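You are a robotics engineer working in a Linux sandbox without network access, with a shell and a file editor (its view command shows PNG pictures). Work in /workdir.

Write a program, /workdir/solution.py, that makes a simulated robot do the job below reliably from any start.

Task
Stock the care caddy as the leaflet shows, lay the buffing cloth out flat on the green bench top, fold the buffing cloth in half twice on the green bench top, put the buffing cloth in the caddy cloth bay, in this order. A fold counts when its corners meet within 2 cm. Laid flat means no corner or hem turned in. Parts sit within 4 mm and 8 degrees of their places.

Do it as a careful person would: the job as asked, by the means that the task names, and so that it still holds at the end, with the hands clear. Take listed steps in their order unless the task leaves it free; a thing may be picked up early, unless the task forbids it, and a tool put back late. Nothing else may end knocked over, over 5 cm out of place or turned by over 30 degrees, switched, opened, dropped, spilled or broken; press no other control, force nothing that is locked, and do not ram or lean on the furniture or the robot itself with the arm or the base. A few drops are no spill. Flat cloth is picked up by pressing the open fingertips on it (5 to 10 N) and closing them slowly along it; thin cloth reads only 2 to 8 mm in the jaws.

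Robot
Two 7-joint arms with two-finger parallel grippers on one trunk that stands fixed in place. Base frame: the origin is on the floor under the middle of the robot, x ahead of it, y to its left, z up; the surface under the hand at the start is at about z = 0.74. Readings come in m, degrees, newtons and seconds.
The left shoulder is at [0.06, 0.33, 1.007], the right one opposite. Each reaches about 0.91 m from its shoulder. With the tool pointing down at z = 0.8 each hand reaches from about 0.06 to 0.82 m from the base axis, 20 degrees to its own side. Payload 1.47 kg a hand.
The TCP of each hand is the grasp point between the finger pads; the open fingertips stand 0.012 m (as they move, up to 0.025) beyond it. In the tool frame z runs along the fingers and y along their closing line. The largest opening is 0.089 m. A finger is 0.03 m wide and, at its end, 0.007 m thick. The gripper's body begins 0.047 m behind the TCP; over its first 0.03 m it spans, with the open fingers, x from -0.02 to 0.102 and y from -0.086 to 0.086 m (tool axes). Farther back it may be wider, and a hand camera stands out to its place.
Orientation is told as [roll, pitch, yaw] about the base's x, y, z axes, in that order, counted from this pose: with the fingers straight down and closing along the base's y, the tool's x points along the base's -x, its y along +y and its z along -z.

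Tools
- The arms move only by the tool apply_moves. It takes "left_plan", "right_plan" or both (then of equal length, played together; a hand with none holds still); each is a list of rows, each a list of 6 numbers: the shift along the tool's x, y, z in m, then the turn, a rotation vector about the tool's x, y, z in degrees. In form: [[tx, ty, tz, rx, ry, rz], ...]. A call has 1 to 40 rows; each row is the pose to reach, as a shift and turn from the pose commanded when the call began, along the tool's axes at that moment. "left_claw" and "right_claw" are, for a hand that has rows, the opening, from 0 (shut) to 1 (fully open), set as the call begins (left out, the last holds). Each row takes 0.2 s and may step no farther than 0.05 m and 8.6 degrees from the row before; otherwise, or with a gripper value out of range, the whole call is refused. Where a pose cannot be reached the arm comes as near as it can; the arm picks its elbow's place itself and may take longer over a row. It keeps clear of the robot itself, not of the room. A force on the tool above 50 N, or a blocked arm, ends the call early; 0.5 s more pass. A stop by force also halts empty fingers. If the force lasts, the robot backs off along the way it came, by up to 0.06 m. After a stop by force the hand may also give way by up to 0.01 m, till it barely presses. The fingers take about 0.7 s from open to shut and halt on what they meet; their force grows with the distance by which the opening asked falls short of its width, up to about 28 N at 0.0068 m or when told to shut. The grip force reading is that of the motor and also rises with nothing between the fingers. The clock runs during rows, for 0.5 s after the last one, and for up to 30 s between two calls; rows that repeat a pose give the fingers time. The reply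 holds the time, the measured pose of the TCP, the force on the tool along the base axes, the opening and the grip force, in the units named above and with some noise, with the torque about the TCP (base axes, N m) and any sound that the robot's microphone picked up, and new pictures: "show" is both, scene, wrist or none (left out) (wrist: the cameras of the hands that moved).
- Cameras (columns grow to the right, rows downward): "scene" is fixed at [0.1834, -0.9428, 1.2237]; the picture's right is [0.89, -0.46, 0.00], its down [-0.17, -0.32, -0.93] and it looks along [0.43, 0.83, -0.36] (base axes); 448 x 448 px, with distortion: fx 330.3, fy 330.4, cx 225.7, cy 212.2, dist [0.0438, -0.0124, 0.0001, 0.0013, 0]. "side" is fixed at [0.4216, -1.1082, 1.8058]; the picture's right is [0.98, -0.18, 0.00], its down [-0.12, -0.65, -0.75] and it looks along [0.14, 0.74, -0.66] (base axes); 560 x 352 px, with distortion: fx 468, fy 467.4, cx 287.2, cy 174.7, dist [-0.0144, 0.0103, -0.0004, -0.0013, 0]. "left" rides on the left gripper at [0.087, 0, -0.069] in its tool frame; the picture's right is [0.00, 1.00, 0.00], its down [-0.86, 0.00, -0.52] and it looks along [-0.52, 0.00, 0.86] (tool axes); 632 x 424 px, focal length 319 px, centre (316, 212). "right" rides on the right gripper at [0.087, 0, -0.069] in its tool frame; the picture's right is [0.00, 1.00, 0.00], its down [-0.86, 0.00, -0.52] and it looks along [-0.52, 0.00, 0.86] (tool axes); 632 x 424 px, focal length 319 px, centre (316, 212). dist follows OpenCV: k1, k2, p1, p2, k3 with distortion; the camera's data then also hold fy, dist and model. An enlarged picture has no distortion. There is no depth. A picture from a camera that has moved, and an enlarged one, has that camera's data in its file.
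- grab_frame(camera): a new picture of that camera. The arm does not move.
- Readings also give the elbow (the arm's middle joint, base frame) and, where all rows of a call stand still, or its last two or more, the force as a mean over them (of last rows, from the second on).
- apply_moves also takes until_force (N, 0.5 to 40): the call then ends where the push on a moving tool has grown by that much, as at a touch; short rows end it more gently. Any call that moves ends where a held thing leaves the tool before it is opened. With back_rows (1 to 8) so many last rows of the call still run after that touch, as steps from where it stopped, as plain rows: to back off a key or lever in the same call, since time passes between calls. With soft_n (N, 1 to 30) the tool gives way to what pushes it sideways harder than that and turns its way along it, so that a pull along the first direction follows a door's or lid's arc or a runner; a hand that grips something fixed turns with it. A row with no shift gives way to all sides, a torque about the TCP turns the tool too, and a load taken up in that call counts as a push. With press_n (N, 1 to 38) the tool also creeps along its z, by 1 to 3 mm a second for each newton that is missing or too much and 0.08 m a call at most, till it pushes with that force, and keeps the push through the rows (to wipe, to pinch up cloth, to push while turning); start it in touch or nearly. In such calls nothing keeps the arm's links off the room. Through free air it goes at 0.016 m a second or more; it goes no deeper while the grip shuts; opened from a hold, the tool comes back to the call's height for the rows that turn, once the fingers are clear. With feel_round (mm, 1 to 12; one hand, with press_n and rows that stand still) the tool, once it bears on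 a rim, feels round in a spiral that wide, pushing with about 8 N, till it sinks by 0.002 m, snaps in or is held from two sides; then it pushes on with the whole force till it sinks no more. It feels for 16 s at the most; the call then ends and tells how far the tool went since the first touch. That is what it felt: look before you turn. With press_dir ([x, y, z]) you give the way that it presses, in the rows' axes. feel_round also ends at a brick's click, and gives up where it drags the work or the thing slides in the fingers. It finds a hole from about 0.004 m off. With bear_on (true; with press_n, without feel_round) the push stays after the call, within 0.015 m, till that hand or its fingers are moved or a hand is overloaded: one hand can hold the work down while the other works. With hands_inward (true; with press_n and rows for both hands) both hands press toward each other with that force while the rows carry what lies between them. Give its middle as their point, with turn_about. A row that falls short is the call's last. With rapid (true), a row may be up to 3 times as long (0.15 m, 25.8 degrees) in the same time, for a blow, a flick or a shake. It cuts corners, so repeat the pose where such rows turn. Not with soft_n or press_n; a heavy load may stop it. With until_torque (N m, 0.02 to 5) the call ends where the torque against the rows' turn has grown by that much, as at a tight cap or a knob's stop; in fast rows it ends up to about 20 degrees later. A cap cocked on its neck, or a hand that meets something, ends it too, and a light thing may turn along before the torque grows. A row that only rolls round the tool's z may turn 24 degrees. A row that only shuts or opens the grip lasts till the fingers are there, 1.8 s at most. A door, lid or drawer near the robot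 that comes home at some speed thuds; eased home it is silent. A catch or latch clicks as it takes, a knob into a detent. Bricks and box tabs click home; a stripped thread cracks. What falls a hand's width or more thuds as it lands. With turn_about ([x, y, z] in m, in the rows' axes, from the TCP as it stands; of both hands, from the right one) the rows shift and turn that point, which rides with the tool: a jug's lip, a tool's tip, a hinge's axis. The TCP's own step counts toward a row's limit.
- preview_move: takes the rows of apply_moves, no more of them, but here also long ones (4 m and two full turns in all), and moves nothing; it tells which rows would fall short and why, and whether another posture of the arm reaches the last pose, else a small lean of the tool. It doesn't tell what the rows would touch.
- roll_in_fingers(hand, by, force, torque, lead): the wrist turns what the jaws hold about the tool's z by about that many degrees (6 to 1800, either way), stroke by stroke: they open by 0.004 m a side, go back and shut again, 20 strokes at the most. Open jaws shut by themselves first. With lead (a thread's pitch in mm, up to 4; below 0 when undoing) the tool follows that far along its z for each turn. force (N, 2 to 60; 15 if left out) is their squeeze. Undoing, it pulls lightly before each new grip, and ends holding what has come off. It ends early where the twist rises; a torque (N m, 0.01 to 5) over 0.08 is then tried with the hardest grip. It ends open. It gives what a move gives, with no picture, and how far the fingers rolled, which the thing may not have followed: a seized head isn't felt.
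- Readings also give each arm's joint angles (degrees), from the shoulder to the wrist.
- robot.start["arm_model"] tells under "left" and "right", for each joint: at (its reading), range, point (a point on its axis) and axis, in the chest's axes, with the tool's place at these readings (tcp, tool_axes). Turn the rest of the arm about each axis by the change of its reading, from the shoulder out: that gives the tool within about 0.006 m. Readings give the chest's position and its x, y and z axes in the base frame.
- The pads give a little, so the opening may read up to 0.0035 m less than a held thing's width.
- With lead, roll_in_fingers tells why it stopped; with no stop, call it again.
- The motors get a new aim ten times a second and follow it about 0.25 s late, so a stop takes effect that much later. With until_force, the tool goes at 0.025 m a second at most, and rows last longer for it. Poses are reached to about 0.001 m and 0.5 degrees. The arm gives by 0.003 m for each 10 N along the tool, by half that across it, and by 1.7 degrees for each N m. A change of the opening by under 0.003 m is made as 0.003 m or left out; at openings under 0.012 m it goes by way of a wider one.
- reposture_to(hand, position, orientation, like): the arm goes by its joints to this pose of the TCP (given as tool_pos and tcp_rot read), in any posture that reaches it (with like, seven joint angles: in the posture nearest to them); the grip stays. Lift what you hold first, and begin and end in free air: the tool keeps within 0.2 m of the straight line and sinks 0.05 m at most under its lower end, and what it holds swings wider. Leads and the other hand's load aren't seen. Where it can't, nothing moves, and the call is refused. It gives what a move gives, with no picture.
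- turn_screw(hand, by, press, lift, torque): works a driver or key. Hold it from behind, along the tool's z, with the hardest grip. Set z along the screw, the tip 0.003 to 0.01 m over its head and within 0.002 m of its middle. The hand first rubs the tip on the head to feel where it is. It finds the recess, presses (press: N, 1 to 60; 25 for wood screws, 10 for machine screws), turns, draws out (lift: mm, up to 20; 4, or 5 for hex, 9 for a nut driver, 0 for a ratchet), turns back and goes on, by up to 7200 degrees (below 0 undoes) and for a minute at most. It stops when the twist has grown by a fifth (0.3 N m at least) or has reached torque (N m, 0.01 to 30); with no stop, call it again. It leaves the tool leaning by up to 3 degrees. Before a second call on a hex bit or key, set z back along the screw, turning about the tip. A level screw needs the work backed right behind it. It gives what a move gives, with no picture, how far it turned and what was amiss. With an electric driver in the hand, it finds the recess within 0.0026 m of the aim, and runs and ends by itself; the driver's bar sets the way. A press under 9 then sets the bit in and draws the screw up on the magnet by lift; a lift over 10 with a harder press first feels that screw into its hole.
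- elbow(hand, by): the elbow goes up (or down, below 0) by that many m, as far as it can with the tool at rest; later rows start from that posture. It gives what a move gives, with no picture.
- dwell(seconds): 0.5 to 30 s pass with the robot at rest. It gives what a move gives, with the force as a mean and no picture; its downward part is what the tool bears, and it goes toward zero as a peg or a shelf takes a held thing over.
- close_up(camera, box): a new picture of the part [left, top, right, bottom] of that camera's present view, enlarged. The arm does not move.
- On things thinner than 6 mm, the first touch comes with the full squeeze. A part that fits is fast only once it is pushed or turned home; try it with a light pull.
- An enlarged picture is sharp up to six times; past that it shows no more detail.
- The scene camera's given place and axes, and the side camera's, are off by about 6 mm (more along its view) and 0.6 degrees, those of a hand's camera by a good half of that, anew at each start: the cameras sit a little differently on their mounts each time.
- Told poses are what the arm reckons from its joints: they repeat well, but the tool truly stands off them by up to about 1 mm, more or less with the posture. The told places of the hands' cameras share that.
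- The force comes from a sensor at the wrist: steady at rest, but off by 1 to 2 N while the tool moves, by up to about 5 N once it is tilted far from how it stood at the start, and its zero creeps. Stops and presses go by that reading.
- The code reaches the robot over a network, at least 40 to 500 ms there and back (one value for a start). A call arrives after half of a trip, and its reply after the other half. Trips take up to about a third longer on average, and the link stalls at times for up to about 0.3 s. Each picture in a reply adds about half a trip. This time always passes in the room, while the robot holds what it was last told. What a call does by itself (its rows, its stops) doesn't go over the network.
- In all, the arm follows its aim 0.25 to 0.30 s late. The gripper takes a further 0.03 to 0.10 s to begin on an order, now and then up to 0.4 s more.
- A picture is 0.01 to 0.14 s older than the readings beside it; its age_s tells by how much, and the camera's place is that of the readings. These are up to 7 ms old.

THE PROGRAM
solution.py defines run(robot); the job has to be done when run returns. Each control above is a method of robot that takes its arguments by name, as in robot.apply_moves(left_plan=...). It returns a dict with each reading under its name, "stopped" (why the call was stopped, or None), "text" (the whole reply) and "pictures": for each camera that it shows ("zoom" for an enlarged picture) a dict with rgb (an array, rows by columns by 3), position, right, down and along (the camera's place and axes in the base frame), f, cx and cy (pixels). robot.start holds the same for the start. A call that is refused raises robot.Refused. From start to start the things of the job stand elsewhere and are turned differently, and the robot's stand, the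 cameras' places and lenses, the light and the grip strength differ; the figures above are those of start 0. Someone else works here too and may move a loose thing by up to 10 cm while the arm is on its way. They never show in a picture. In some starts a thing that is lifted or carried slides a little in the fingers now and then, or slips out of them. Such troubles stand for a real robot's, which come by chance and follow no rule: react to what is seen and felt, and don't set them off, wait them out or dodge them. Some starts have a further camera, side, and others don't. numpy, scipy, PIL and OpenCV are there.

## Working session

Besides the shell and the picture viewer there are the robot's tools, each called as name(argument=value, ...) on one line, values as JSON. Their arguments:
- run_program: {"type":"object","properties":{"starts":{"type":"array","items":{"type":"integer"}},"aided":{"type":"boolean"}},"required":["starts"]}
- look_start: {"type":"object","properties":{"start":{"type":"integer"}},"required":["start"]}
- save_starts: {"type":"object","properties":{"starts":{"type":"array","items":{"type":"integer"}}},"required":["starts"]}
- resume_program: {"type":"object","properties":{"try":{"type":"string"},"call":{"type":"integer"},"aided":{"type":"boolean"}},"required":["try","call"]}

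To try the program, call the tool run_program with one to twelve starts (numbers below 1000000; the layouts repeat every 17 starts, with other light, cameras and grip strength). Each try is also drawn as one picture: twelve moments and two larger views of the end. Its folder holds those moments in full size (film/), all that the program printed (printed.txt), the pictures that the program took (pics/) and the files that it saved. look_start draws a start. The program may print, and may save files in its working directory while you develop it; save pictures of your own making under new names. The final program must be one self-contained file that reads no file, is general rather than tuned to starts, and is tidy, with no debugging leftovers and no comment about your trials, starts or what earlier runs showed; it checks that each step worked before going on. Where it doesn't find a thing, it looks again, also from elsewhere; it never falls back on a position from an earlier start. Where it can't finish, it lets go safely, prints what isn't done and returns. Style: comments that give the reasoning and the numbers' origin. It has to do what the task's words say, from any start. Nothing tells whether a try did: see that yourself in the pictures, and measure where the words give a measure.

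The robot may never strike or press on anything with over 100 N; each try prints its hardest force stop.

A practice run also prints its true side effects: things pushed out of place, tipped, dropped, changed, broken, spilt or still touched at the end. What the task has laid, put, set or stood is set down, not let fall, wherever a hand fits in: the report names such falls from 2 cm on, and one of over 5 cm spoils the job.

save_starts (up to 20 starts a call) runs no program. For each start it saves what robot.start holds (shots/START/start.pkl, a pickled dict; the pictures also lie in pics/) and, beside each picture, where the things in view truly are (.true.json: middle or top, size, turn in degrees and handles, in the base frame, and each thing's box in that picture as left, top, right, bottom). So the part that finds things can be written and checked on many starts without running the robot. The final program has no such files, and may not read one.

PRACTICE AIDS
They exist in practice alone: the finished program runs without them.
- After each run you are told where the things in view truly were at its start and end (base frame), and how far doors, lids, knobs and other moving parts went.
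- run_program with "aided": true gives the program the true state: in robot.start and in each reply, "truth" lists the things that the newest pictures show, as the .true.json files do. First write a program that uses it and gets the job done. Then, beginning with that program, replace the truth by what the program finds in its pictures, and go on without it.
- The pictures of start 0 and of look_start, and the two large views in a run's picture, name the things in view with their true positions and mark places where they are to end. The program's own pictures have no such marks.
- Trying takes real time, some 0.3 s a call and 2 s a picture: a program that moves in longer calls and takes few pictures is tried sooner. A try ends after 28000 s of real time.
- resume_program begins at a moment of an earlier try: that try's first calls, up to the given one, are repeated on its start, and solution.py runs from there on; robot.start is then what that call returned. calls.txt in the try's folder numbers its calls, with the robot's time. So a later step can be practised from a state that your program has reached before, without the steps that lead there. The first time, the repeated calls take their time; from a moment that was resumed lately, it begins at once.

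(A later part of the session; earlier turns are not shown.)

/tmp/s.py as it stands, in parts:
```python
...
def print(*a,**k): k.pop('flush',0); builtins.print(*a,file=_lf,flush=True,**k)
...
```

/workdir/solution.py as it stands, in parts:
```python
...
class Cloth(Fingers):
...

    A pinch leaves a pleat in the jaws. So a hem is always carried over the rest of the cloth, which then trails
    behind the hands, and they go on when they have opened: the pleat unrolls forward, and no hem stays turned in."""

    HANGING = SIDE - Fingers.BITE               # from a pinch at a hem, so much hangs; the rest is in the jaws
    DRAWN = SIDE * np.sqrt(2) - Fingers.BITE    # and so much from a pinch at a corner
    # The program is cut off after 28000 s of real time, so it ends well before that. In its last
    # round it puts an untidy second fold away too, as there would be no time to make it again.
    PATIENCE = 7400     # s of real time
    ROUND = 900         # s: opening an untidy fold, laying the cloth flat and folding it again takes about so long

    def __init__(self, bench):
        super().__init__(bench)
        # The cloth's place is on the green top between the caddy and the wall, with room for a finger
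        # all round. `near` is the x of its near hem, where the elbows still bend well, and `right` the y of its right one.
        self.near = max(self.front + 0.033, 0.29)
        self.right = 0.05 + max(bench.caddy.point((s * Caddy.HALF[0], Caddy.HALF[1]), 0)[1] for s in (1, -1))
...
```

run_program(starts=[170,171,172,173,174,175,176,177,178,179,180,181], aided=false)

```text
start 170: the program ran to its end; ended at 3572 s after 1850 calls; force stops 0; side effects: none; picture: runs/143_start170/film.png
truly, at the start (base frame, m): guitar polish bottle middle [0.393, -0.368, 0.796], turned -91.0 degrees; lemon oil bottle middle [0.301, -0.284, 0.789], turned 161.0 degrees; fret paste tin middle [0.343, -0.108, 0.753], turned 46.0 degrees; string cleaner stick middle [0.376, -0.268, 0.78], turned 46.0 degrees; fret eraser middle [0.445, 0.059, 0.754], turned -123.0 degrees; dusting brush middle [0.466, -0.008, 0.79], turned -83.0 degrees; buffing cloth middle [0.529, 0.203, 0.759], its own corners [[0.486, 0.209, 0.741], [0.553, 0.142, 0.741], [0.571, 0.15, 0.801], [0.548, 0.329, 0.742]], 25% lying open; green bench top top [0.677, 0.035, 0.74], turned 90.0 degrees; caddy cloth bay top [0.532, -0.136, 0.746], turned 90.0 degrees; care caddy middle [0.532, -0.202, 0.757], turned -90.0 degrees; care kit leaflet middle [0.859, -0.095, 0.873], turned -76.0 degrees
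truly, at the end (base frame, m): guitar polish bottle middle [0.599, -0.33, 0.804], turned -92.0 degrees; lemon oil bottle middle [0.599, -0.262, 0.797], turned -160.0 degrees; fret paste tin middle [0.533, -0.33, 0.775], turned 36.0 degrees; string cleaner stick middle [0.537, -0.262, 0.788], turned 45.0 degrees; fret eraser middle [0.467, -0.328, 0.774], turned -90.0 degrees; dusting brush middle [0.473, -0.259, 0.798], turned -124.0 degrees; buffing cloth middle [0.549, -0.137, 0.752], its own corners [[0.465, -0.081, 0.747], [0.499, -0.073, 0.769], [0.495, -0.055, 0.751], [0.496, -0.057, 0.757]], 25% lying open; green bench top top [0.677, 0.035, 0.74], turned 90.0 degrees; caddy cloth bay top [0.533, -0.136, 0.746], turned 90.0 degrees; care caddy middle [0.533, -0.202, 0.757], turned -90.0 degrees; preamp valve middle [0.631, -0.66, 0.786], turned -90.0 degrees; power valve middle [0.695, -0.66, 0.801], turned -90.0 degrees; preamp valve middle [0.631, -0.724, 0.786], turned -90.0 degrees
51 s: The guitar polish bottle is in its pocket.
74 s: The lemon oil bottle is in its pocket.
92 s: The fret paste tin is in its pocket.
112 s: The string cleaner stick is in its pocket.
126 s: The fret eraser has slid in the jaws, slipped out or not gone home; it is taken afresh.
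170 s: The fret eraser is in its pocket.
190 s: The dusting brush is in its pocket.
649 s: The cloth lies flat on the bench.
711 s: The cloth lies folded once on the bench.
757 s: The cloth lies folded once on the bench.
800 s: The cloth lies folded once on the bench.
874 s: Fold 2 is untidy; the cloth is laid out afresh.
1166 s: The cloth lies flat on the bench.
1228 s: The cloth lies folded once on the bench.
1305 s: The cloth lies folded twice on the bench.
1364 s: Fold 2 is untidy; the cloth is laid out afresh.
1516 s: The cloth lies flat on the bench.
1576 s: The cloth lies folded once on the bench.
1661 s: The cloth lies folded twice on the bench.
1705 s: Fold 2 is untidy; the cloth is laid out afresh.
1872 s: With the cloth: there is no clear way for the right arm.
2103 s: The cloth lies flat on the bench.
2165 s: The cloth lies folded once on the bench.
2241 s: Fold 2 is untidy; the cloth is laid out afresh.
2949 s: The cloth lies flat on the bench.
3011 s: The cloth lies folded once on the bench.
3088 s: Fold 2 is untidy; the cloth is laid out afresh.
3341 s: The cloth lies flat on the bench.
3397 s: The cloth lies folded once on the bench.
3436 s: The cloth lies folded once on the bench.
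3477 s: The cloth lies folded once on the bench.
3536 s: The cloth lies folded twice on the bench.
3566 s: Not done: the cloth is folded and in its bay, but its corners may be over 2 cm apart.

start 171: the program ran to its end; ended at 4496 s after 2169 calls; force stops 0; side effects: none; picture: runs/143_start171/film.png
truly, at the start (base frame, m): guitar polish bottle middle [0.472, -0.277, 0.796], turned -102.0 degrees; lemon oil bottle middle [0.44, -0.167, 0.789], turned 165.0 degrees; fret paste tin middle [0.452, 0.079, 0.753], turned -10.0 degrees; string cleaner stick middle [0.455, -0.377, 0.78], turned -75.0 degrees; fret eraser middle [0.649, 0.032, 0.754], turned 3.0 degrees; dusting brush middle [0.504, -0.018, 0.79], turned -80.0 degrees; buffing cloth middle [0.573, 0.195, 0.76], its own corners [[0.522, 0.193, 0.741], [0.558, 0.101, 0.741], [0.502, 0.182, 0.759], [0.661, 0.281, 0.741]], 21% lying open; green bench top top [0.777, 0.035, 0.74], turned 90.0 degrees; caddy cloth bay top [0.632, -0.136, 0.746], turned 90.0 degrees; care caddy middle [0.632, -0.202, 0.757], turned -90.0 degrees
truly, at the end (base frame, m): guitar polish bottle middle [0.699, -0.33, 0.804], turned -102.0 degrees; lemon oil bottle middle [0.699, -0.261, 0.797], turned -135.0 degrees; fret paste tin middle [0.633, -0.33, 0.775], turned 150.0 degrees; string cleaner stick middle [0.635, -0.261, 0.788], turned -155.0 degrees; fret eraser middle [0.567, -0.327, 0.774], turned 90.0 degrees; dusting brush middle [0.573, -0.26, 0.798], turned -40.0 degrees; buffing cloth middle [0.641, -0.143, 0.755], its own corners [[0.562, -0.083, 0.747], [0.576, -0.074, 0.747], [0.568, -0.086, 0.761], [0.557, -0.099, 0.757]], 24% lying open; green bench top top [0.777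, 0.035, 0.74], turned 90.0 degrees; caddy cloth bay top [0.632, -0.136, 0.746], turned 90.0 degrees; care caddy middle [0.632, -0.202, 0.757], turned -90.0 degrees
58 s: The guitar polish bottle is in its pocket.
81 s: The lemon oil bottle is in its pocket.
108 s: The fret paste tin is in its pocket.
135 s: The string cleaner stick is in its pocket.
160 s: The fret eraser is in its pocket.
183 s: The dusting brush is in its pocket.
487 s: The cloth lies flat on the bench.
556 s: The cloth lies folded once on the bench.
644 s: Fold 2 is untidy; the cloth is laid out afresh.
860 s: The cloth lies flat on the bench.
922 s: The cloth lies folded once on the bench.
969 s: Fold 1 is untidy; the cloth is laid out afresh.
1402 s: The cloth lies flat on the bench.
1448 s: Fold 1 is untidy; the cloth is laid out afresh.
1698 s: The cloth lies flat on the bench.
1766 s: The cloth lies folded once on the bench.
1807 s: The cloth lies folded once on the bench.
1848 s: The cloth lies folded once on the bench.
1932 s: Fold 2 is untidy; the cloth is laid out afresh.
2297 s: The cloth lies flat on the bench.
2367 s: The cloth lies folded once on the bench.
2455 s: Fold 2 is untidy; the cloth is laid out afresh.
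3299 s: With the cloth: there is no clear way for the left and right arm.
3513 s: The cloth lies flat on the bench.
3580 s: The cloth lies folded once on the bench.
3673 s: Fold 2 is untidy; the cloth is laid out afresh.
4183 s: The cloth lies flat on the bench.
4248 s: The cloth lies folded once on the bench.
4297 s: The cloth lies folded once on the bench.
4338 s: The cloth lies folded once on the bench.
4427 s: The cloth lies folded twice on the bench.
4492 s: Not done: the cloth is folded and in its bay, but its corners may be over 2 cm apart.

start 172: the program ran to its end; ended at 721 s after 366 calls; force stops 0; side effects: none; picture: runs/143_start172/film.png
truly, at the start (base frame, m): guitar polish bottle middle [0.354, -0.129, 0.796], turned 0.0 degrees; lemon oil bottle middle [0.486, 0.029, 0.789], turned -49.0 degrees; fret paste tin middle [0.429, -0.204, 0.753], turned -172.0 degrees; string cleaner stick middle [0.405, -0.314, 0.78], turned -56.0 degrees; fret eraser middle [0.359, 0.0, 0.754], turned -66.0 degrees; dusting brush middle [0.546, 0.051, 0.79], turned -124.0 degrees; buffing cloth middle [0.515, 0.221, 0.758], its own corners [[0.478, 0.229, 0.741], [0.504, 0.122, 0.741], [0.451, 0.195, 0.745], [0.596, 0.329, 0.741]], 23% lying open; green bench top top [0.727, 0.035, 0.74], turned 90.0 degrees; caddy cloth bay top [0.582, -0.136, 0.746], turned 90.0 degrees; care caddy middle [0.582, -0.202, 0.757], turned -90.0 degrees
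truly, at the end (base frame, m): guitar polish bottle middle [0.649, -0.33, 0.804], turned -1.0 degrees; lemon oil bottle middle [0.649, -0.261, 0.797], turned -39.0 degrees; fret paste tin middle [0.582, -0.329, 0.775], turned -93.0 degrees; string cleaner stick middle [0.585, -0.262, 0.788], turned -56.0 degrees; fret eraser middle [0.516, -0.329, 0.774], turned -90.0 degrees; dusting brush middle [0.522, -0.26, 0.798], turned -164.0 degrees; buffing cloth middle [0.586, -0.138, 0.751], its own corners [[0.509, -0.075, 0.747], [0.524, -0.063, 0.747], [0.516, -0.07, 0.753], [0.511, -0.072, 0.751]], 26% lying open; green bench top top [0.727, 0.035, 0.74], turned 90.0 degrees; caddy cloth bay top [0.582, -0.136, 0.746], turned 90.0 degrees; care caddy middle [0.582, -0.202, 0.757], turned -90.0 degrees; preamp valve middle [0.681, -0.66, 0.786], turned -90.0 degrees
63 s: The guitar polish bottle is in its pocket.
85 s: The lemon oil bottle is in its pocket.
105 s: The fret paste tin is in its pocket.
125 s: The string cleaner stick is in its pocket.
145 s: The fret eraser is in its pocket.
168 s: The dusting brush is in its pocket.
513 s: The cloth lies flat on the bench.
577 s: The cloth lies folded once on the bench.
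666 s: The cloth lies folded twice on the bench.
717 s: The cloth lies folded in its bay.

start 173: the program ran to its end; ended at 3697 s after 1525 calls; force stops 0; side effects: none; picture: runs/143_start173/film.png
truly, at the start (base frame, m): guitar polish bottle middle [0.301, -0.248, 0.796], turned -48.0 degrees; lemon oil bottle middle [0.368, -0.177, 0.789], turned 104.0 degrees; fret paste tin middle [0.392, 0.165, 0.753], turned 108.0 degrees; string cleaner stick middle [0.344, -0.328, 0.78], turned 72.0 degrees; fret eraser middle [0.383, -0.397, 0.754], turned -46.0 degrees; dusting brush middle [0.424, 0.021, 0.79], turned -87.0 degrees; buffing cloth middle [0.555, 0.188, 0.762], its own corners [[0.511, 0.191, 0.741], [0.57, 0.113, 0.741], [0.512, 0.174, 0.767], [0.63, 0.291, 0.741]], 23% lying open; green bench top top [0.677, 0.035, 0.74], turned 90.0 degrees; caddy cloth bay top [0.532, -0.136, 0.746], turned 90.0 degrees; care caddy middle [0.532, -0.202, 0.757], turned -90.0 degrees
truly, at the end (base frame, m): guitar polish bottle middle [0.598, -0.329, 0.804], turned -48.0 degrees; lemon oil bottle middle [0.599, -0.261, 0.797], turned 114.0 degrees; fret paste tin middle [0.532, -0.33, 0.775], turned 78.0 degrees; string cleaner stick middle [0.537, -0.261, 0.788], turned 72.0 degrees; fret eraser middle [0.466, -0.329, 0.774], turned -90.0 degrees; dusting brush middle [0.473, -0.26, 0.798], turned -39.0 degrees; buffing cloth middle [0.558, 0.168, 0.746], its own corners [[0.626, 0.013, 0.769], [0.64, 0.259, 0.741], [0.414, 0.21, 0.774], [0.597, 0.265, 0.756]], 45% lying open; green bench top top [0.677, 0.035, 0.74], turned 90.0 degrees; caddy cloth bay top [0.532, -0.136, 0.746], turned 90.0 degrees; care caddy middle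 [0.532, -0.202, 0.757], turned -90.0 degrees; preamp valve middle [0.631, -0.66, 0.786], turned -90.0 degrees; power valve middle [0.695, -0.66, 0.801], turned -90.0 degrees; preamp valve middle [0.631, -0.724, 0.786], turned -90.0 degrees
89 s: The guitar polish bottle is in its pocket.
115 s: The lemon oil bottle is in its pocket.
144 s: The fret paste tin is in its pocket.
173 s: The string cleaner stick is in its pocket.
197 s: The fret eraser is in its pocket.
223 s: The dusting brush is in its pocket.
1372 s: The cloth lies flat on the bench.
1443 s: The cloth lies folded once on the bench.
1524 s: Fold 2 is untidy; the cloth is laid out afresh.
2136 s: The cloth lies flat on the bench.
2210 s: The cloth lies folded once on the bench.
2304 s: The cloth lies folded twice on the bench.
2365 s: Fold 2 is untidy; the cloth is laid out afresh.
2415 s: With the cloth: there is no clear way for the right arm.
2717 s: The cloth lies flat on the bench.
2790 s: The cloth lies folded once on the bench.
2864 s: Fold 2 is untidy; the cloth is laid out afresh.
3685 s: Not done: folding the cloth and putting it away; the cloth is not folded and in its bay.

start 174: the program ran to its end; ended at 1999 s after 1128 calls; force stops 0; side effects: none; picture: runs/143_start174/film.png
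truly, at the start (base frame, m): guitar polish bottle middle [0.384, -0.277, 0.796], turned -124.0 degrees; lemon oil bottle middle [0.405, 0.113, 0.789], turned 51.0 degrees; fret paste tin middle [0.38, -0.13, 0.753], turned 21.0 degrees; string cleaner stick middle [0.313, -0.243, 0.78], turned 66.0 degrees; fret eraser middle [0.343, -0.404, 0.754], turned 131.0 degrees; dusting brush middle [0.406, 0.041, 0.79], turned -118.0 degrees; buffing cloth middle [0.571, 0.201, 0.761], its own corners [[0.522, 0.175, 0.741], [0.596, 0.086, 0.741], [0.515, 0.154, 0.75], [0.576, 0.353, 0.741]], 25% lying open; green bench top top [0.677, 0.035, 0.74], turned 90.0 degrees; caddy cloth bay top [0.532, -0.136, 0.746], turned 90.0 degrees; care caddy middle [0.532, -0.202, 0.757], turned -90.0 degrees
truly, at the end (base frame, m): guitar polish bottle middle [0.598, -0.329, 0.804], turned -124.0 degrees; lemon oil bottle middle [0.599, -0.263, 0.797], turned 21.0 degrees; fret paste tin middle [0.531, -0.329, 0.775], turned 121.0 degrees; string cleaner stick middle [0.536, -0.262, 0.788], turned 66.0 degrees; fret eraser middle [0.466, -0.329, 0.774], turned 90.0 degrees; dusting brush middle [0.471, -0.26, 0.798], turned -79.0 degrees; buffing cloth middle [0.542, -0.138, 0.752], its own corners [[0.474, -0.072, 0.747], [0.48, -0.072, 0.763], [0.467, -0.072, 0.752], [0.465, -0.077, 0.75]], 25% lying open; green bench top top [0.677, 0.035, 0.74], turned 90.0 degrees; caddy cloth bay top [0.532, -0.136, 0.746], turned 90.0 degrees; care caddy middle [0.532, -0.202, 0.757], turned -90.0 degrees; preamp valve middle [0.631, -0.66, 0.786], turned -90.0 degrees; power valve middle [0.695, -0.66, 0.801], turned -90.0 degrees; preamp valve middle [0.631, -0.724, 0.786], turned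 -90.0 degrees
47 s: The guitar polish bottle is in its pocket.
71 s: The lemon oil bottle is in its pocket.
89 s: The fret paste tin is in its pocket.
107 s: The string cleaner stick is in its pocket.
126 s: The fret eraser is in its pocket.
148 s: The dusting brush is in its pocket.
453 s: The cloth lies flat on the bench.
491 s: Fold 1 is untidy; the cloth is laid out afresh.
664 s: The cloth lies flat on the bench.
717 s: The cloth lies flat on the bench.
768 s: The cloth lies flat on the bench.
828 s: The cloth lies folded once on the bench.
908 s: Fold 2 is untidy; the cloth is laid out afresh.
1233 s: The cloth lies flat on the bench.
1264 s: The cloth lies flat on the bench.
1323 s: The cloth lies folded once on the bench.
1361 s: The cloth lies folded once on the bench.
1398 s: The cloth lies folded once on the bench.
1454 s: Fold 2 is untidy; the cloth is laid out afresh.
1780 s: The cloth lies flat on the bench.
1839 s: The cloth lies folded once on the bench.
1877 s: The cloth lies folded once on the bench.
1948 s: The cloth lies folded twice on the bench.
1994 s: The cloth lies folded in its bay.

start 175: the program ran to its end; ended at 608 s after 333 calls; force stops 0; side effects: none; picture: runs/143_start175/film.png
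truly, at the start (base frame, m): guitar polish bottle middle [0.313, -0.271, 0.796], turned -43.0 degrees; lemon oil bottle middle [0.381, -0.307, 0.789], turned 110.0 degrees; fret paste tin middle [0.362, -0.105, 0.753], turned -145.0 degrees; string cleaner stick middle [0.324, -0.195, 0.78], turned -144.0 degrees; fret eraser middle [0.461, 0.058, 0.754], turned -138.0 degrees; dusting brush middle [0.373, -0.033, 0.79], turned -64.0 degrees; buffing cloth middle [0.484, 0.199, 0.76], its own corners [[0.437, 0.175, 0.741], [0.489, 0.11, 0.741], [0.421, 0.149, 0.763], [0.538, 0.288, 0.744]], 21% lying open; green bench top top [0.677, 0.085, 0.74], turned 90.0 degrees; caddy cloth bay top [0.532, -0.086, 0.746], turned 90.0 degrees; care caddy middle [0.532, -0.152, 0.757], turned -90.0 degrees; care kit leaflet middle [0.835, -0.106, 0.873], turned -90.0 degrees
truly, at the end (base frame, m): guitar polish bottle middle [0.599, -0.28, 0.804], turned -43.0 degrees; lemon oil bottle middle [0.598, -0.213, 0.797], turned 150.0 degrees; fret paste tin middle [0.532, -0.281, 0.775], turned -45.0 degrees; string cleaner stick middle [0.536, -0.212, 0.788], turned -144.0 degrees; fret eraser middle [0.466, -0.278, 0.774], turned -90.0 degrees; dusting brush middle [0.471, -0.21, 0.798], turned -104.0 degrees; buffing cloth middle [0.542, -0.091, 0.751], its own corners [[0.466, -0.025, 0.748], [0.469, -0.024, 0.747], [0.476, -0.017, 0.747], [0.474, -0.038, 0.756]], 26% lying open; green bench top top [0.677, 0.085, 0.74], turned 90.0 degrees; caddy cloth bay top [0.532, -0.086, 0.746], turned 90.0 degrees; care caddy middle [0.532, -0.152, 0.757], turned -90.0 degrees; preamp valve middle [0.631, -0.61, 0.786], turned -90.0 degrees; power valve middle [0.695, -0.61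, 0.801], turned -90.0 degrees; preamp valve middle [0.631, -0.674, 0.786], turned -90.0 degrees
66 s: The guitar polish bottle is in its pocket.
87 s: The lemon oil bottle is in its pocket.
107 s: The fret paste tin is in its pocket.
127 s: The string cleaner stick is in its pocket.
147 s: The fret eraser is in its pocket.
175 s: The dusting brush is in its pocket.
405 s: The cloth lies flat on the bench.
468 s: The cloth lies folded once on the bench.
549 s: The cloth lies folded twice on the bench.
603 s: The cloth lies folded in its bay.

start 176: the program ran to its end; ended at 4431 s after 2257 calls; force stops 0; side effects: none; picture: runs/143_start176/film.png
truly, at the start (base frame, m): guitar polish bottle middle [0.486, -0.211, 0.796], turned 155.0 degrees; lemon oil bottle middle [0.388, -0.197, 0.789], turned -110.0 degrees; fret paste tin middle [0.47, 0.036, 0.753], turned -4.0 degrees; string cleaner stick middle [0.407, -0.281, 0.78], turned -27.0 degrees; fret eraser middle [0.487, -0.328, 0.754], turned -35.0 degrees; dusting brush middle [0.525, -0.002, 0.79], turned -73.0 degrees; buffing cloth middle [0.646, 0.211, 0.762], its own corners [[0.598, 0.225, 0.741], [0.647, 0.131, 0.741], [0.604, 0.218, 0.754], [0.716, 0.342, 0.741]], 21% lying open; green bench top top [0.777, 0.035, 0.74], turned 90.0 degrees; caddy cloth bay top [0.632, -0.136, 0.746], turned 90.0 degrees; care caddy middle [0.632, -0.202, 0.757], turned -90.0 degrees
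truly, at the end (base frame, m): guitar polish bottle middle [0.698, -0.33, 0.804], turned 156.0 degrees; lemon oil bottle middle [0.699, -0.262, 0.797], turned -50.0 degrees; fret paste tin middle [0.632, -0.331, 0.775], turned 116.0 degrees; string cleaner stick middle [0.636, -0.262, 0.788], turned 63.0 degrees; fret eraser middle [0.567, -0.328, 0.774], turned -90.0 degrees; dusting brush middle [0.572, -0.26, 0.798], turned -33.0 degrees; buffing cloth middle [0.639, -0.141, 0.753], its own corners [[0.547, -0.101, 0.747], [0.573, -0.069, 0.747], [0.57, -0.07, 0.758], [0.57, -0.079, 0.748]], 27% lying open; green bench top top [0.777, 0.035, 0.74], turned 90.0 degrees; caddy cloth bay top [0.632, -0.136, 0.746], turned 90.0 degrees; care caddy middle [0.632, -0.202, 0.757], turned -90.0 degrees
54 s: The guitar polish bottle is in its pocket.
77 s: The lemon oil bottle is in its pocket.
104 s: The fret paste tin is in its pocket.
127 s: The string cleaner stick is in its pocket.
154 s: The fret eraser is in its pocket.
176 s: The dusting brush is in its pocket.
608 s: The cloth lies flat on the bench.
674 s: The cloth lies folded once on the bench.
762 s: Fold 2 is untidy; the cloth is laid out afresh.
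968 s: The cloth lies flat on the bench.
1033 s: The cloth lies folded once on the bench.
1125 s: Fold 2 is untidy; the cloth is laid out afresh.
1723 s: The cloth lies flat on the bench.
1785 s: The cloth lies folded once on the bench.
1836 s: The cloth lies folded once on the bench.
1909 s: Fold 2 is untidy; the cloth is laid out afresh.
2142 s: The cloth lies flat on the bench.
2273 s: The cloth lies flat on the bench.
2336 s: The cloth lies folded once on the bench.
2419 s: The cloth lies folded twice on the bench.
2455 s: Fold 2 is untidy; the cloth is laid out afresh.
2868 s: The cloth lies flat on the bench.
2929 s: The cloth lies folded once on the bench.
2974 s: The cloth lies folded once on the bench.
3014 s: The cloth lies folded once on the bench.
3093 s: The cloth lies folded twice on the bench.
3128 s: Fold 2 is untidy; the cloth is laid out afresh.
4249 s: The cloth lies flat on the bench.
4315 s: The cloth lies folded once on the bench.
4389 s: The cloth lies folded twice on the bench.
4424 s: Not done: the cloth is folded and in its bay, but its corners may be over 2 cm apart.

start 177: the program ran to its end; ended at 3691 s after 1848 calls; force stops 0; side effects: pressed on the robot itself with the arm or base; picture: runs/143_start177/film.png
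truly, at the start (base frame, m): guitar polish bottle middle [0.365, -0.163, 0.796], turned -120.0 degrees; lemon oil bottle middle [0.333, -0.273, 0.789], turned 77.0 degrees; fret paste tin middle [0.32, 0.146, 0.753], turned -50.0 degrees; string cleaner stick middle [0.285, -0.28, 0.78], turned -107.0 degrees; fret eraser middle [0.343, -0.029, 0.754], turned 161.0 degrees; dusting brush middle [0.341, 0.026, 0.79], turned -79.0 degrees; buffing cloth middle [0.458, 0.246, 0.763], its own corners [[0.408, 0.25, 0.741], [0.428, 0.142, 0.741], [0.392, 0.236, 0.796], [0.547, 0.356, 0.741]], 23% lying open; green bench top top [0.677, 0.135, 0.74], turned 90.0 degrees; caddy cloth bay top [0.532, -0.036, 0.746], turned 90.0 degrees; care caddy middle [0.532, -0.102, 0.757], turned -90.0 degrees
truly, at the end (base frame, m): guitar polish bottle middle [0.599, -0.229, 0.804], turned -120.0 degrees; lemon oil bottle middle [0.598, -0.161, 0.797], turned 137.0 degrees; fret paste tin middle [0.532, -0.229, 0.775], turned 30.0 degrees; string cleaner stick middle [0.535, -0.161, 0.788], turned 173.0 degrees; fret eraser middle [0.466, -0.227, 0.774], turned 90.0 degrees; dusting brush middle [0.472, -0.16, 0.798], turned -79.0 degrees; buffing cloth middle [0.545, -0.047, 0.752], its own corners [[0.47, 0.013, 0.751], [0.472, 0.02, 0.75], [0.485, 0.032, 0.753], [0.491, 0.026, 0.752]], 26% lying open; green bench top top [0.677, 0.135, 0.74], turned 90.0 degrees; caddy cloth bay top [0.532, -0.036, 0.746], turned 90.0 degrees; preamp valve middle [0.631, -0.56, 0.786], turned -90.0 degrees; preamp valve middle [0.631, -0.624, 0.786], turned -90.0 degrees; power valve middle [0.695, -0.56, 0.801], turned -90.0 degrees; care caddy middle [0.532, -0.102, 0.757], turned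 -90.0 degrees; preamp valve middle [0.695, -0.624, 0.786], turned -90.0 degrees; valve rack middle [0.695, -0.592, 0.751], turned -90.0 degrees; power valve middle [0.759, -0.56, 0.801], turned -90.0 degrees
54 s: The guitar polish bottle is in its pocket.
75 s: The lemon oil bottle is in its pocket.
98 s: The fret paste tin is in its pocket.
118 s: The string cleaner stick is in its pocket.
137 s: The fret eraser is in its pocket.
158 s: The dusting brush is in its pocket.
318 s: The cloth lies flat on the bench.
384 s: The cloth lies folded once on the bench.
462 s: The cloth lies folded twice on the bench.
523 s: Fold 2 is untidy; the cloth is laid out afresh.
708 s: The cloth lies flat on the bench.
772 s: The cloth lies folded once on the bench.
815 s: The cloth lies folded once on the bench.
854 s: The cloth lies folded once on the bench.
944 s: The cloth lies folded twice on the bench.
1007 s: Fold 2 is untidy; the cloth is laid out afresh.
1943 s: The cloth lies flat on the bench.
1982 s: Fold 1 is untidy; the cloth is laid out afresh.
2171 s: The cloth lies flat on the bench.
2237 s: The cloth lies folded once on the bench.
2279 s: The cloth lies folded once on the bench.
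2318 s: The cloth lies folded once on the bench.
2382 s: Fold 2 is untidy; the cloth is laid out afresh.
3484 s: The cloth lies flat on the bench.
3548 s: The cloth lies folded once on the bench.
3631 s: The cloth lies folded twice on the bench.
3683 s: The cloth lies folded in its bay.

start 178: the program ran to its end; ended at 1842 s after 927 calls; force stops 0; side effects: none; picture: runs/143_start178/film.png
truly, at the start (base frame, m): guitar polish bottle middle [0.425, -0.294, 0.796], turned 102.0 degrees; lemon oil bottle middle [0.397, -0.032, 0.789], turned 66.0 degrees; fret paste tin middle [0.39, -0.108, 0.753], turned -176.0 degrees; string cleaner stick middle [0.447, -0.206, 0.78], turned 14.0 degrees; fret eraser middle [0.354, -0.169, 0.754], turned 158.0 degrees; dusting brush middle [0.397, 0.1, 0.79], turned -61.0 degrees; buffing cloth middle [0.532, 0.272, 0.762], its own corners [[0.487, 0.279, 0.741], [0.52, 0.2, 0.741], [0.488, 0.265, 0.787], [0.623, 0.382, 0.742]], 22% lying open; green bench top top [0.727, 0.085, 0.74], turned 90.0 degrees; caddy cloth bay top [0.582, -0.086, 0.746], turned 90.0 degrees; care caddy middle [0.582, -0.152, 0.757], turned -90.0 degrees
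truly, at the end (base frame, m): guitar polish bottle middle [0.649, -0.28, 0.804], turned 103.0 degrees; lemon oil bottle middle [0.649, -0.212, 0.797], turned 126.0 degrees; fret paste tin middle [0.583, -0.28, 0.775], turned -96.0 degrees; string cleaner stick middle [0.586, -0.212, 0.788], turned 15.0 degrees; fret eraser middle [0.516, -0.278, 0.774], turned 90.0 degrees; dusting brush middle [0.523, -0.209, 0.798], turned -101.0 degrees; buffing cloth middle [0.59, -0.097, 0.753], its own corners [[0.511, -0.039, 0.747], [0.522, -0.037, 0.747], [0.507, -0.047, 0.751], [0.509, -0.045, 0.749]], 23% lying open; green bench top top [0.727, 0.085, 0.74], turned 90.0 degrees; caddy cloth bay top [0.582, -0.086, 0.746], turned 90.0 degrees; care caddy middle [0.582, -0.152, 0.757], turned -90.0 degrees; preamp valve middle [0.681, -0.61, 0.786], turned -90.0 degrees; preamp valve middle [0.681, -0.674, 0.786], turned -90.0 degrees
58 s: The guitar polish bottle is in its pocket.
82 s: The lemon oil bottle is in its pocket.
104 s: The fret paste tin is in its pocket.
124 s: The string cleaner stick is in its pocket.
156 s: The fret eraser is in its pocket.
182 s: The dusting brush is in its pocket.
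395 s: The cloth lies flat on the bench.
456 s: The cloth lies folded once on the bench.
542 s: The cloth lies folded twice on the bench.
597 s: Fold 2 is untidy; the cloth is laid out afresh.
790 s: The cloth lies flat on the bench.
854 s: The cloth lies folded once on the bench.
907 s: The cloth lies folded once on the bench.
970 s: Fold 2 is untidy; the cloth is laid out afresh.
1175 s: The cloth lies flat on the bench.
1244 s: The cloth lies folded once on the bench.
1331 s: The cloth lies folded twice on the bench.
1386 s: Fold 2 is untidy; the cloth is laid out afresh.
1539 s: The cloth lies flat on the bench.
1605 s: The cloth lies folded once on the bench.
1655 s: The cloth lies folded once on the bench.
1702 s: The cloth lies folded once on the bench.
1783 s: The cloth lies folded twice on the bench.
1838 s: The cloth lies folded in its bay.

start 179: the program ran to its end; ended at 4336 s after 2031 calls; force stops 0; side effects: none; picture: runs/143_start179/film.png
truly, at the start (base frame, m): guitar polish bottle middle [0.325, -0.235, 0.796], turned -103.0 degrees; lemon oil bottle middle [0.396, -0.085, 0.789], turned 178.0 degrees; fret paste tin middle [0.41, 0.039, 0.753], turned -81.0 degrees; string cleaner stick middle [0.389, -0.379, 0.78], turned -171.0 degrees; fret eraser middle [0.394, -0.261, 0.754], turned 81.0 degrees; dusting brush middle [0.327, -0.048, 0.79], turned -78.0 degrees; buffing cloth middle [0.554, 0.154, 0.763], its own corners [[0.513, 0.161, 0.741], [0.555, 0.057, 0.741], [0.507, 0.154, 0.775], [0.632, 0.267, 0.742]], 22% lying open; green bench top top [0.677, 0.035, 0.74], turned 90.0 degrees; caddy cloth bay top [0.532, -0.136, 0.746], turned 90.0 degrees; care caddy middle [0.532, -0.202, 0.757], turned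 -90.0 degrees; care kit leaflet middle [0.805, -0.159, 0.873], turned -84.0 degrees
truly, at the end (base frame, m): guitar polish bottle middle [0.599, -0.331, 0.804], turned -103.0 degrees; lemon oil bottle middle [0.598, -0.263, 0.797], turned -125.0 degrees; fret paste tin middle [0.533, -0.329, 0.775], turned 76.0 degrees; string cleaner stick middle [0.536, -0.261, 0.788], turned 107.0 degrees; fret eraser middle [0.467, -0.328, 0.774], turned 90.0 degrees; dusting brush middle [0.472, -0.26, 0.798], turned -117.0 degrees; buffing cloth middle [0.547, 0.134, 0.75], its own corners [[0.519, 0.075, 0.748], [0.42, 0.109, 0.753], [0.531, 0.259, 0.783], [0.519, 0.171, 0.741]], 42% lying open; green bench top top [0.677, 0.035, 0.74], turned 90.0 degrees; caddy cloth bay top [0.532, -0.136, 0.746], turned 90.0 degrees; care caddy middle [0.532, -0.202, 0.757], turned -90.0 degrees; preamp valve middle [0.631, -0.66, 0.786], turned -90.0 degrees; power valve middle [0.695, -0.66, 0.801], turned -90.0 degrees; preamp valve middle [0.631, -0.724, 0.786], turned -90.0 degrees
57 s: The guitar polish bottle is in its pocket.
92 s: The lemon oil bottle is in its pocket.
122 s: The fret paste tin is in its pocket.
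150 s: The string cleaner stick is in its pocket.
170 s: The fret eraser is in its pocket.
194 s: The dusting brush is in its pocket.
460 s: The cloth lies flat on the bench.
531 s: The cloth lies folded once on the bench.
625 s: The cloth lies folded twice on the bench.
691 s: Fold 2 is untidy; the cloth is laid out afresh.
1366 s: The cloth lies flat on the bench.
1435 s: The cloth lies folded once on the bench.
1522 s: The cloth lies folded twice on the bench.
1559 s: Fold 2 is untidy; the cloth is laid out afresh.
1870 s: The cloth lies flat on the bench.
1936 s: The cloth lies folded once on the bench.
1988 s: The cloth lies folded once on the bench.
2036 s: The cloth lies folded once on the bench.
2127 s: The cloth lies folded twice on the bench.
2186 s: Fold 2 is untidy; the cloth is laid out afresh.
2483 s: The cloth lies flat on the bench.
2550 s: The cloth lies folded once on the bench.
2644 s: The cloth lies folded twice on the bench.
2702 s: Fold 2 is untidy; the cloth is laid out afresh.
2751 s: With the cloth: there is no clear way for the right arm.
3250 s: The cloth lies flat on the bench.
3320 s: The cloth lies folded once on the bench.
3373 s: The cloth lies folded once on the bench.
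3421 s: The cloth lies folded once on the bench.
3507 s: Fold 2 is untidy; the cloth is laid out afresh.
4325 s: Not done: folding the cloth and putting it away; the cloth is not folded and in its bay.

start 180: the program ran to its end; ended at 3501 s after 1748 calls; force stops 0; side effects: none; picture: runs/143_start180/film.png
truly, at the start (base frame, m): guitar polish bottle middle [0.478, -0.105, 0.796], turned 101.0 degrees; lemon oil bottle middle [0.519, -0.294, 0.789], turned -167.0 degrees; fret paste tin middle [0.491, 0.04, 0.753], turned 52.0 degrees; string cleaner stick middle [0.526, -0.358, 0.78], turned -166.0 degrees; fret eraser middle [0.538, -0.179, 0.754], turned 72.0 degrees; dusting brush middle [0.545, -0.052, 0.79], turned -72.0 degrees; buffing cloth middle [0.668, 0.249, 0.762], its own corners [[0.618, 0.238, 0.741], [0.677, 0.16, 0.741], [0.611, 0.212, 0.769], [0.735, 0.334, 0.743]], 19% lying open; green bench top top [0.827, 0.035, 0.74], turned 90.0 degrees; caddy cloth bay top [0.682, -0.136, 0.746], turned 90.0 degrees; care caddy middle [0.682, -0.202, 0.757], turned -90.0 degrees
truly, at the end (base frame, m): guitar polish bottle middle [0.748, -0.329, 0.804], turned 101.0 degrees; lemon oil bottle middle [0.748, -0.262, 0.797], turned -157.0 degrees; fret paste tin middle [0.682, -0.329, 0.775], turned 132.0 degrees; string cleaner stick middle [0.685, -0.262, 0.788], turned -156.0 degrees; fret eraser middle [0.615, -0.328, 0.774], turned 90.0 degrees; dusting brush middle [0.622, -0.26, 0.798], turned -112.0 degrees; buffing cloth middle [0.692, -0.139, 0.751], its own corners [[0.627, -0.066, 0.747], [0.619, -0.076, 0.747], [0.616, -0.071, 0.748], [0.629, -0.073, 0.756]], 25% lying open; green bench top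 top [0.827, 0.035, 0.74], turned 90.0 degrees; caddy cloth bay top [0.682, -0.136, 0.746], turned 90.0 degrees; care caddy middle [0.682, -0.202, 0.757], turned -90.0 degrees
64 s: The guitar polish bottle is in its pocket.
85 s: The lemon oil bottle is in its pocket.
106 s: The fret paste tin is in its pocket.
125 s: The string cleaner stick is in its pocket.
147 s: The fret eraser is in its pocket.
167 s: The dusting brush is in its pocket.
247 s: With the cloth: there is no clear way for the right arm.
729 s: The cloth lies flat on the bench.
806 s: The cloth lies folded once on the bench.
846 s: The cloth lies folded once on the bench.
884 s: The cloth lies folded once on the bench.
963 s: Fold 2 is untidy; the cloth is laid out afresh.
2343 s: The cloth lies flat on the bench.
2426 s: The cloth lies folded once on the bench.
2466 s: The cloth lies folded once on the bench.
2534 s: Fold 2 is untidy; the cloth is laid out afresh.
2903 s: The cloth lies flat on the bench.
2934 s: The cloth lies flat on the bench.
3252 s: The cloth lies flat on the bench.
3328 s: The cloth lies folded once on the bench.
3368 s: The cloth lies folded once on the bench.
3446 s: The cloth lies folded twice on the bench.
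3495 s: The cloth lies folded in its bay.

start 181: the program ran to its end; ended at 1964 s after 1008 calls; force stops 0; side effects: none; picture: runs/143_start181/film.png
truly, at the start (base frame, m): guitar polish bottle middle [0.443, -0.049, 0.796], turned -155.0 degrees; lemon oil bottle middle [0.441, -0.231, 0.789], turned -49.0 degrees; fret paste tin middle [0.618, 0.106, 0.753], turned 8.0 degrees; string cleaner stick middle [0.498, -0.102, 0.78], turned 164.0 degrees; fret eraser middle [0.412, 0.017, 0.754], turned -49.0 degrees; dusting brush middle [0.511, 0.123, 0.79], turned -92.0 degrees; buffing cloth middle [0.629, 0.312, 0.758], its own corners [[0.574, 0.296, 0.741], [0.619, 0.217, 0.741], [0.667, 0.203, 0.744], [0.677, 0.419, 0.742]], 27% lying open; green bench top top [0.777, 0.135, 0.74], turned 90.0 degrees; caddy cloth bay top [0.632, -0.036, 0.746], turned 90.0 degrees; care caddy middle [0.632, -0.102, 0.757], turned -90.0 degrees
truly, at the end (base frame, m): guitar polish bottle middle [0.699, -0.229, 0.804], turned -156.0 degrees; lemon oil bottle middle [0.698, -0.161, 0.797], turned -40.0 degrees; fret paste tin middle [0.631, -0.231, 0.775], turned 87.0 degrees; string cleaner stick middle [0.636, -0.162, 0.788], turned 164.0 degrees; fret eraser middle [0.567, -0.227, 0.774], turned -90.0 degrees; dusting brush middle [0.572, -0.159, 0.798], turned -131.0 degrees; buffing cloth middle [0.637, -0.04, 0.751], its own corners [[0.565, 0.025, 0.747], [0.577, 0.035, 0.747], [0.566, 0.026, 0.756], [0.563, 0.023, 0.748]], 26% lying open; green bench top top [0.777, 0.135, 0.74], turned 90.0 degrees; caddy cloth bay top [0.632, -0.036, 0.746], turned 90.0 degrees; preamp valve middle [0.731, -0.56, 0.786], turned -90.0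 degrees; care caddy middle [0.632, -0.102, 0.757], turned -90.0 degrees
56 s: The guitar polish bottle is in its pocket.
82 s: The lemon oil bottle is in its pocket.
102 s: The fret paste tin is in its pocket.
121 s: The string cleaner stick is in its pocket.
148 s: The fret eraser is in its pocket.
169 s: The dusting brush is in its pocket.
947 s: The cloth lies flat on the bench.
1023 s: The cloth lies folded once on the bench.
1075 s: The cloth lies folded once on the bench.
1116 s: The cloth lies folded once on the bench.
1193 s: Fold 2 is untidy; the cloth is laid out afresh.
1742 s: The cloth lies flat on the bench.
1816 s: The cloth lies folded once on the bench.
1904 s: The cloth lies folded twice on the bench.
1959 s: The cloth lies folded in its bay.
```

```bash
cd /workdir; python3 - <<'E'
import numpy as np
from scipy.spatial.distance import pdist
C={170:[[0.465,-0.081,0.747],[0.499,-0.073,0.769],[0.495,-0.055,0.751],[0.496,-0.057,0.757]],
171:[[0.562,-0.083,0.747],[0.576,-0.074,0.747],[0.568,-0.086,0.761],[0.557,-0.099,0.757]],
172:[[0.509,-0.075,0.747],[0.524,-0.063,0.747],[0.516,-0.07,0.753],[0.511,-0.072,0.751]],
174:[[0.474,-0.072,0.747],[0.48,-0.072,0.763],[0.467,-0.072,0.752],[0.465,-0.077,0.75]],
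175:[[0.466,-0.025,0.748],[0.469,-0.024,0.747],[0.476,-0.017,0.747],[0.474,-0.038,0.756]],
176:[[0.547,-0.101,0.747],[0.573,-0.069,0.747],[0.57,-0.07,0.758],[0.57,-0.079,0.748]],
177:[[0.47,0.013,0.751],[0.472,0.02,0.75],[0.485,0.032,0.753],[0.491,0.026,0.752]],
178:[[0.511,-0.039,0.747],[0.522,-0.037,0.747],[0.507,-0.047,0.751],[0.509,-0.045,0.749]],
180:[[0.627,-0.066,0.747],[0.619,-0.076,0.747],[0.616,-0.071,0.748],[0.629,-0.073,0.756]],
181:[[0.565,0.025,0.747],[0.577,0.035,0.747],[0.566,0.026,0.756],[0.563,0.023,0.748]]}
for k,c in C.items(): print(k,(pdist(c).max()*1e3).round(1),(pdist(np.array(c)[:,:2]).max()*1e3).round(1))
E
ls runs/143_start177 runs/143_start177/film; head -5 runs/143_start177/calls.txt; grep -il "itself" runs/143_start177/*.txt runs/143_start177/*.json 2>/dev/null; grep -i "itself\|press" runs/143_start177/*.txt | head; grep -c reposture runs/143_start17[27]/calls.txt
```

```text
170 41.3 39.7
171 33.0 31.4
172 19.2 19.2
174 20.5 15.8
175 22.9 21.1
176 41.2 41.2
177 24.7 24.7
178 18.5 18.0
180 15.4 13.2
181 18.5 18.4
runs/143_start177:
calls.txt
film
film.png
pics
printed.txt
solution.py

runs/143_start177/film:
00_0s.png
01_75s.png
02_164s.png
03_330s.png
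04_630s.png
05_864s.png
06_1318s.png
07_1799s.png
08_2334s.png
09_2734s.png
10_3191s.png
11_3691s.png
1 5.1 s apply_moves
2 7.6 s reposture_to
3 11.6 s reposture_to
4 12.7 s reposture_to
5 14.4 s apply_moves
runs/143_start172/calls.txt:23
runs/143_start177/calls.txt:162
```

View /workdir/runs/143_start177/film.png

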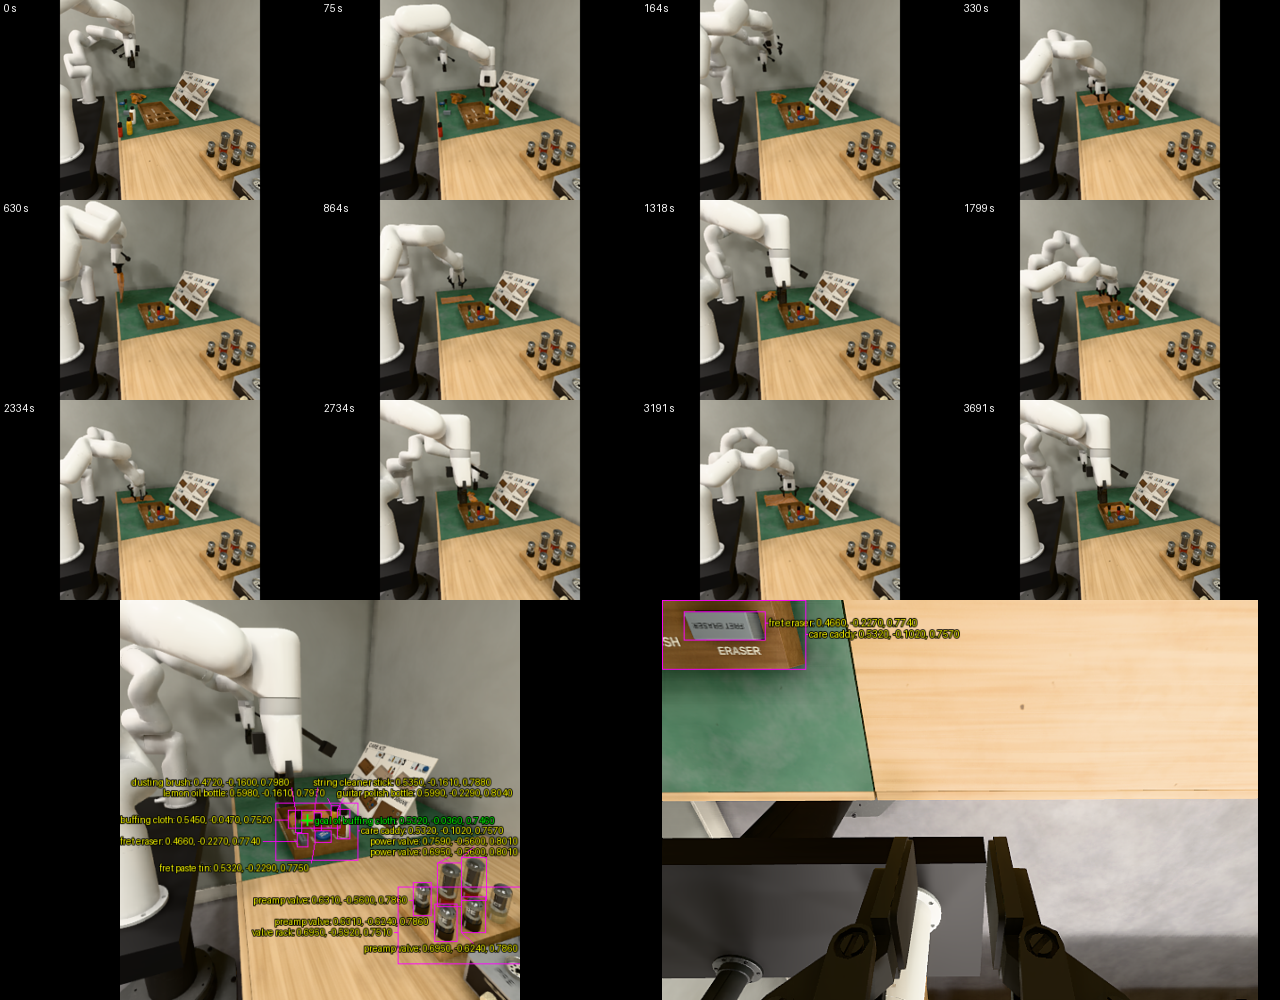

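View /workdir/runs/143_start180/film.png

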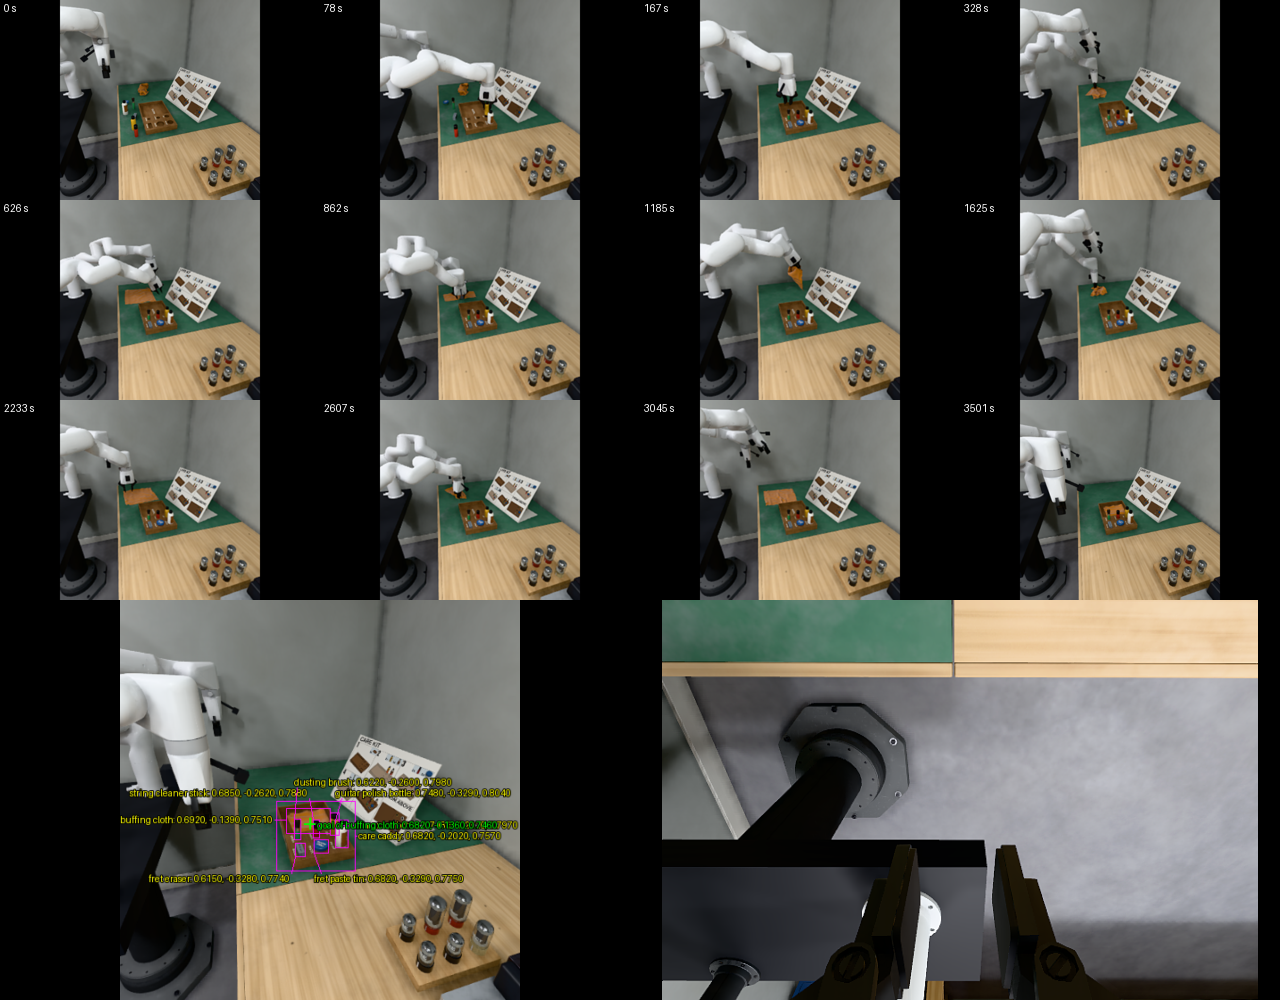

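```bash
cd /workdir; sed -i 's/    PATIENCE = 7400     # s of real time/    PATIENCE = 26000    # s of real time/' solution.py; diff runs/143_start180/solution.py solution.py; python3 -m py_compile solution.py && python3 lint.py solution.py; grep -nE "debug|pickle|truth|open\(" solution.py
```

```text
2408c2408
<     PATIENCE = 7400     # s of real time
---
>     PATIENCE = 26000    # s of real time
undefined set()
undefined self attrs set()
```

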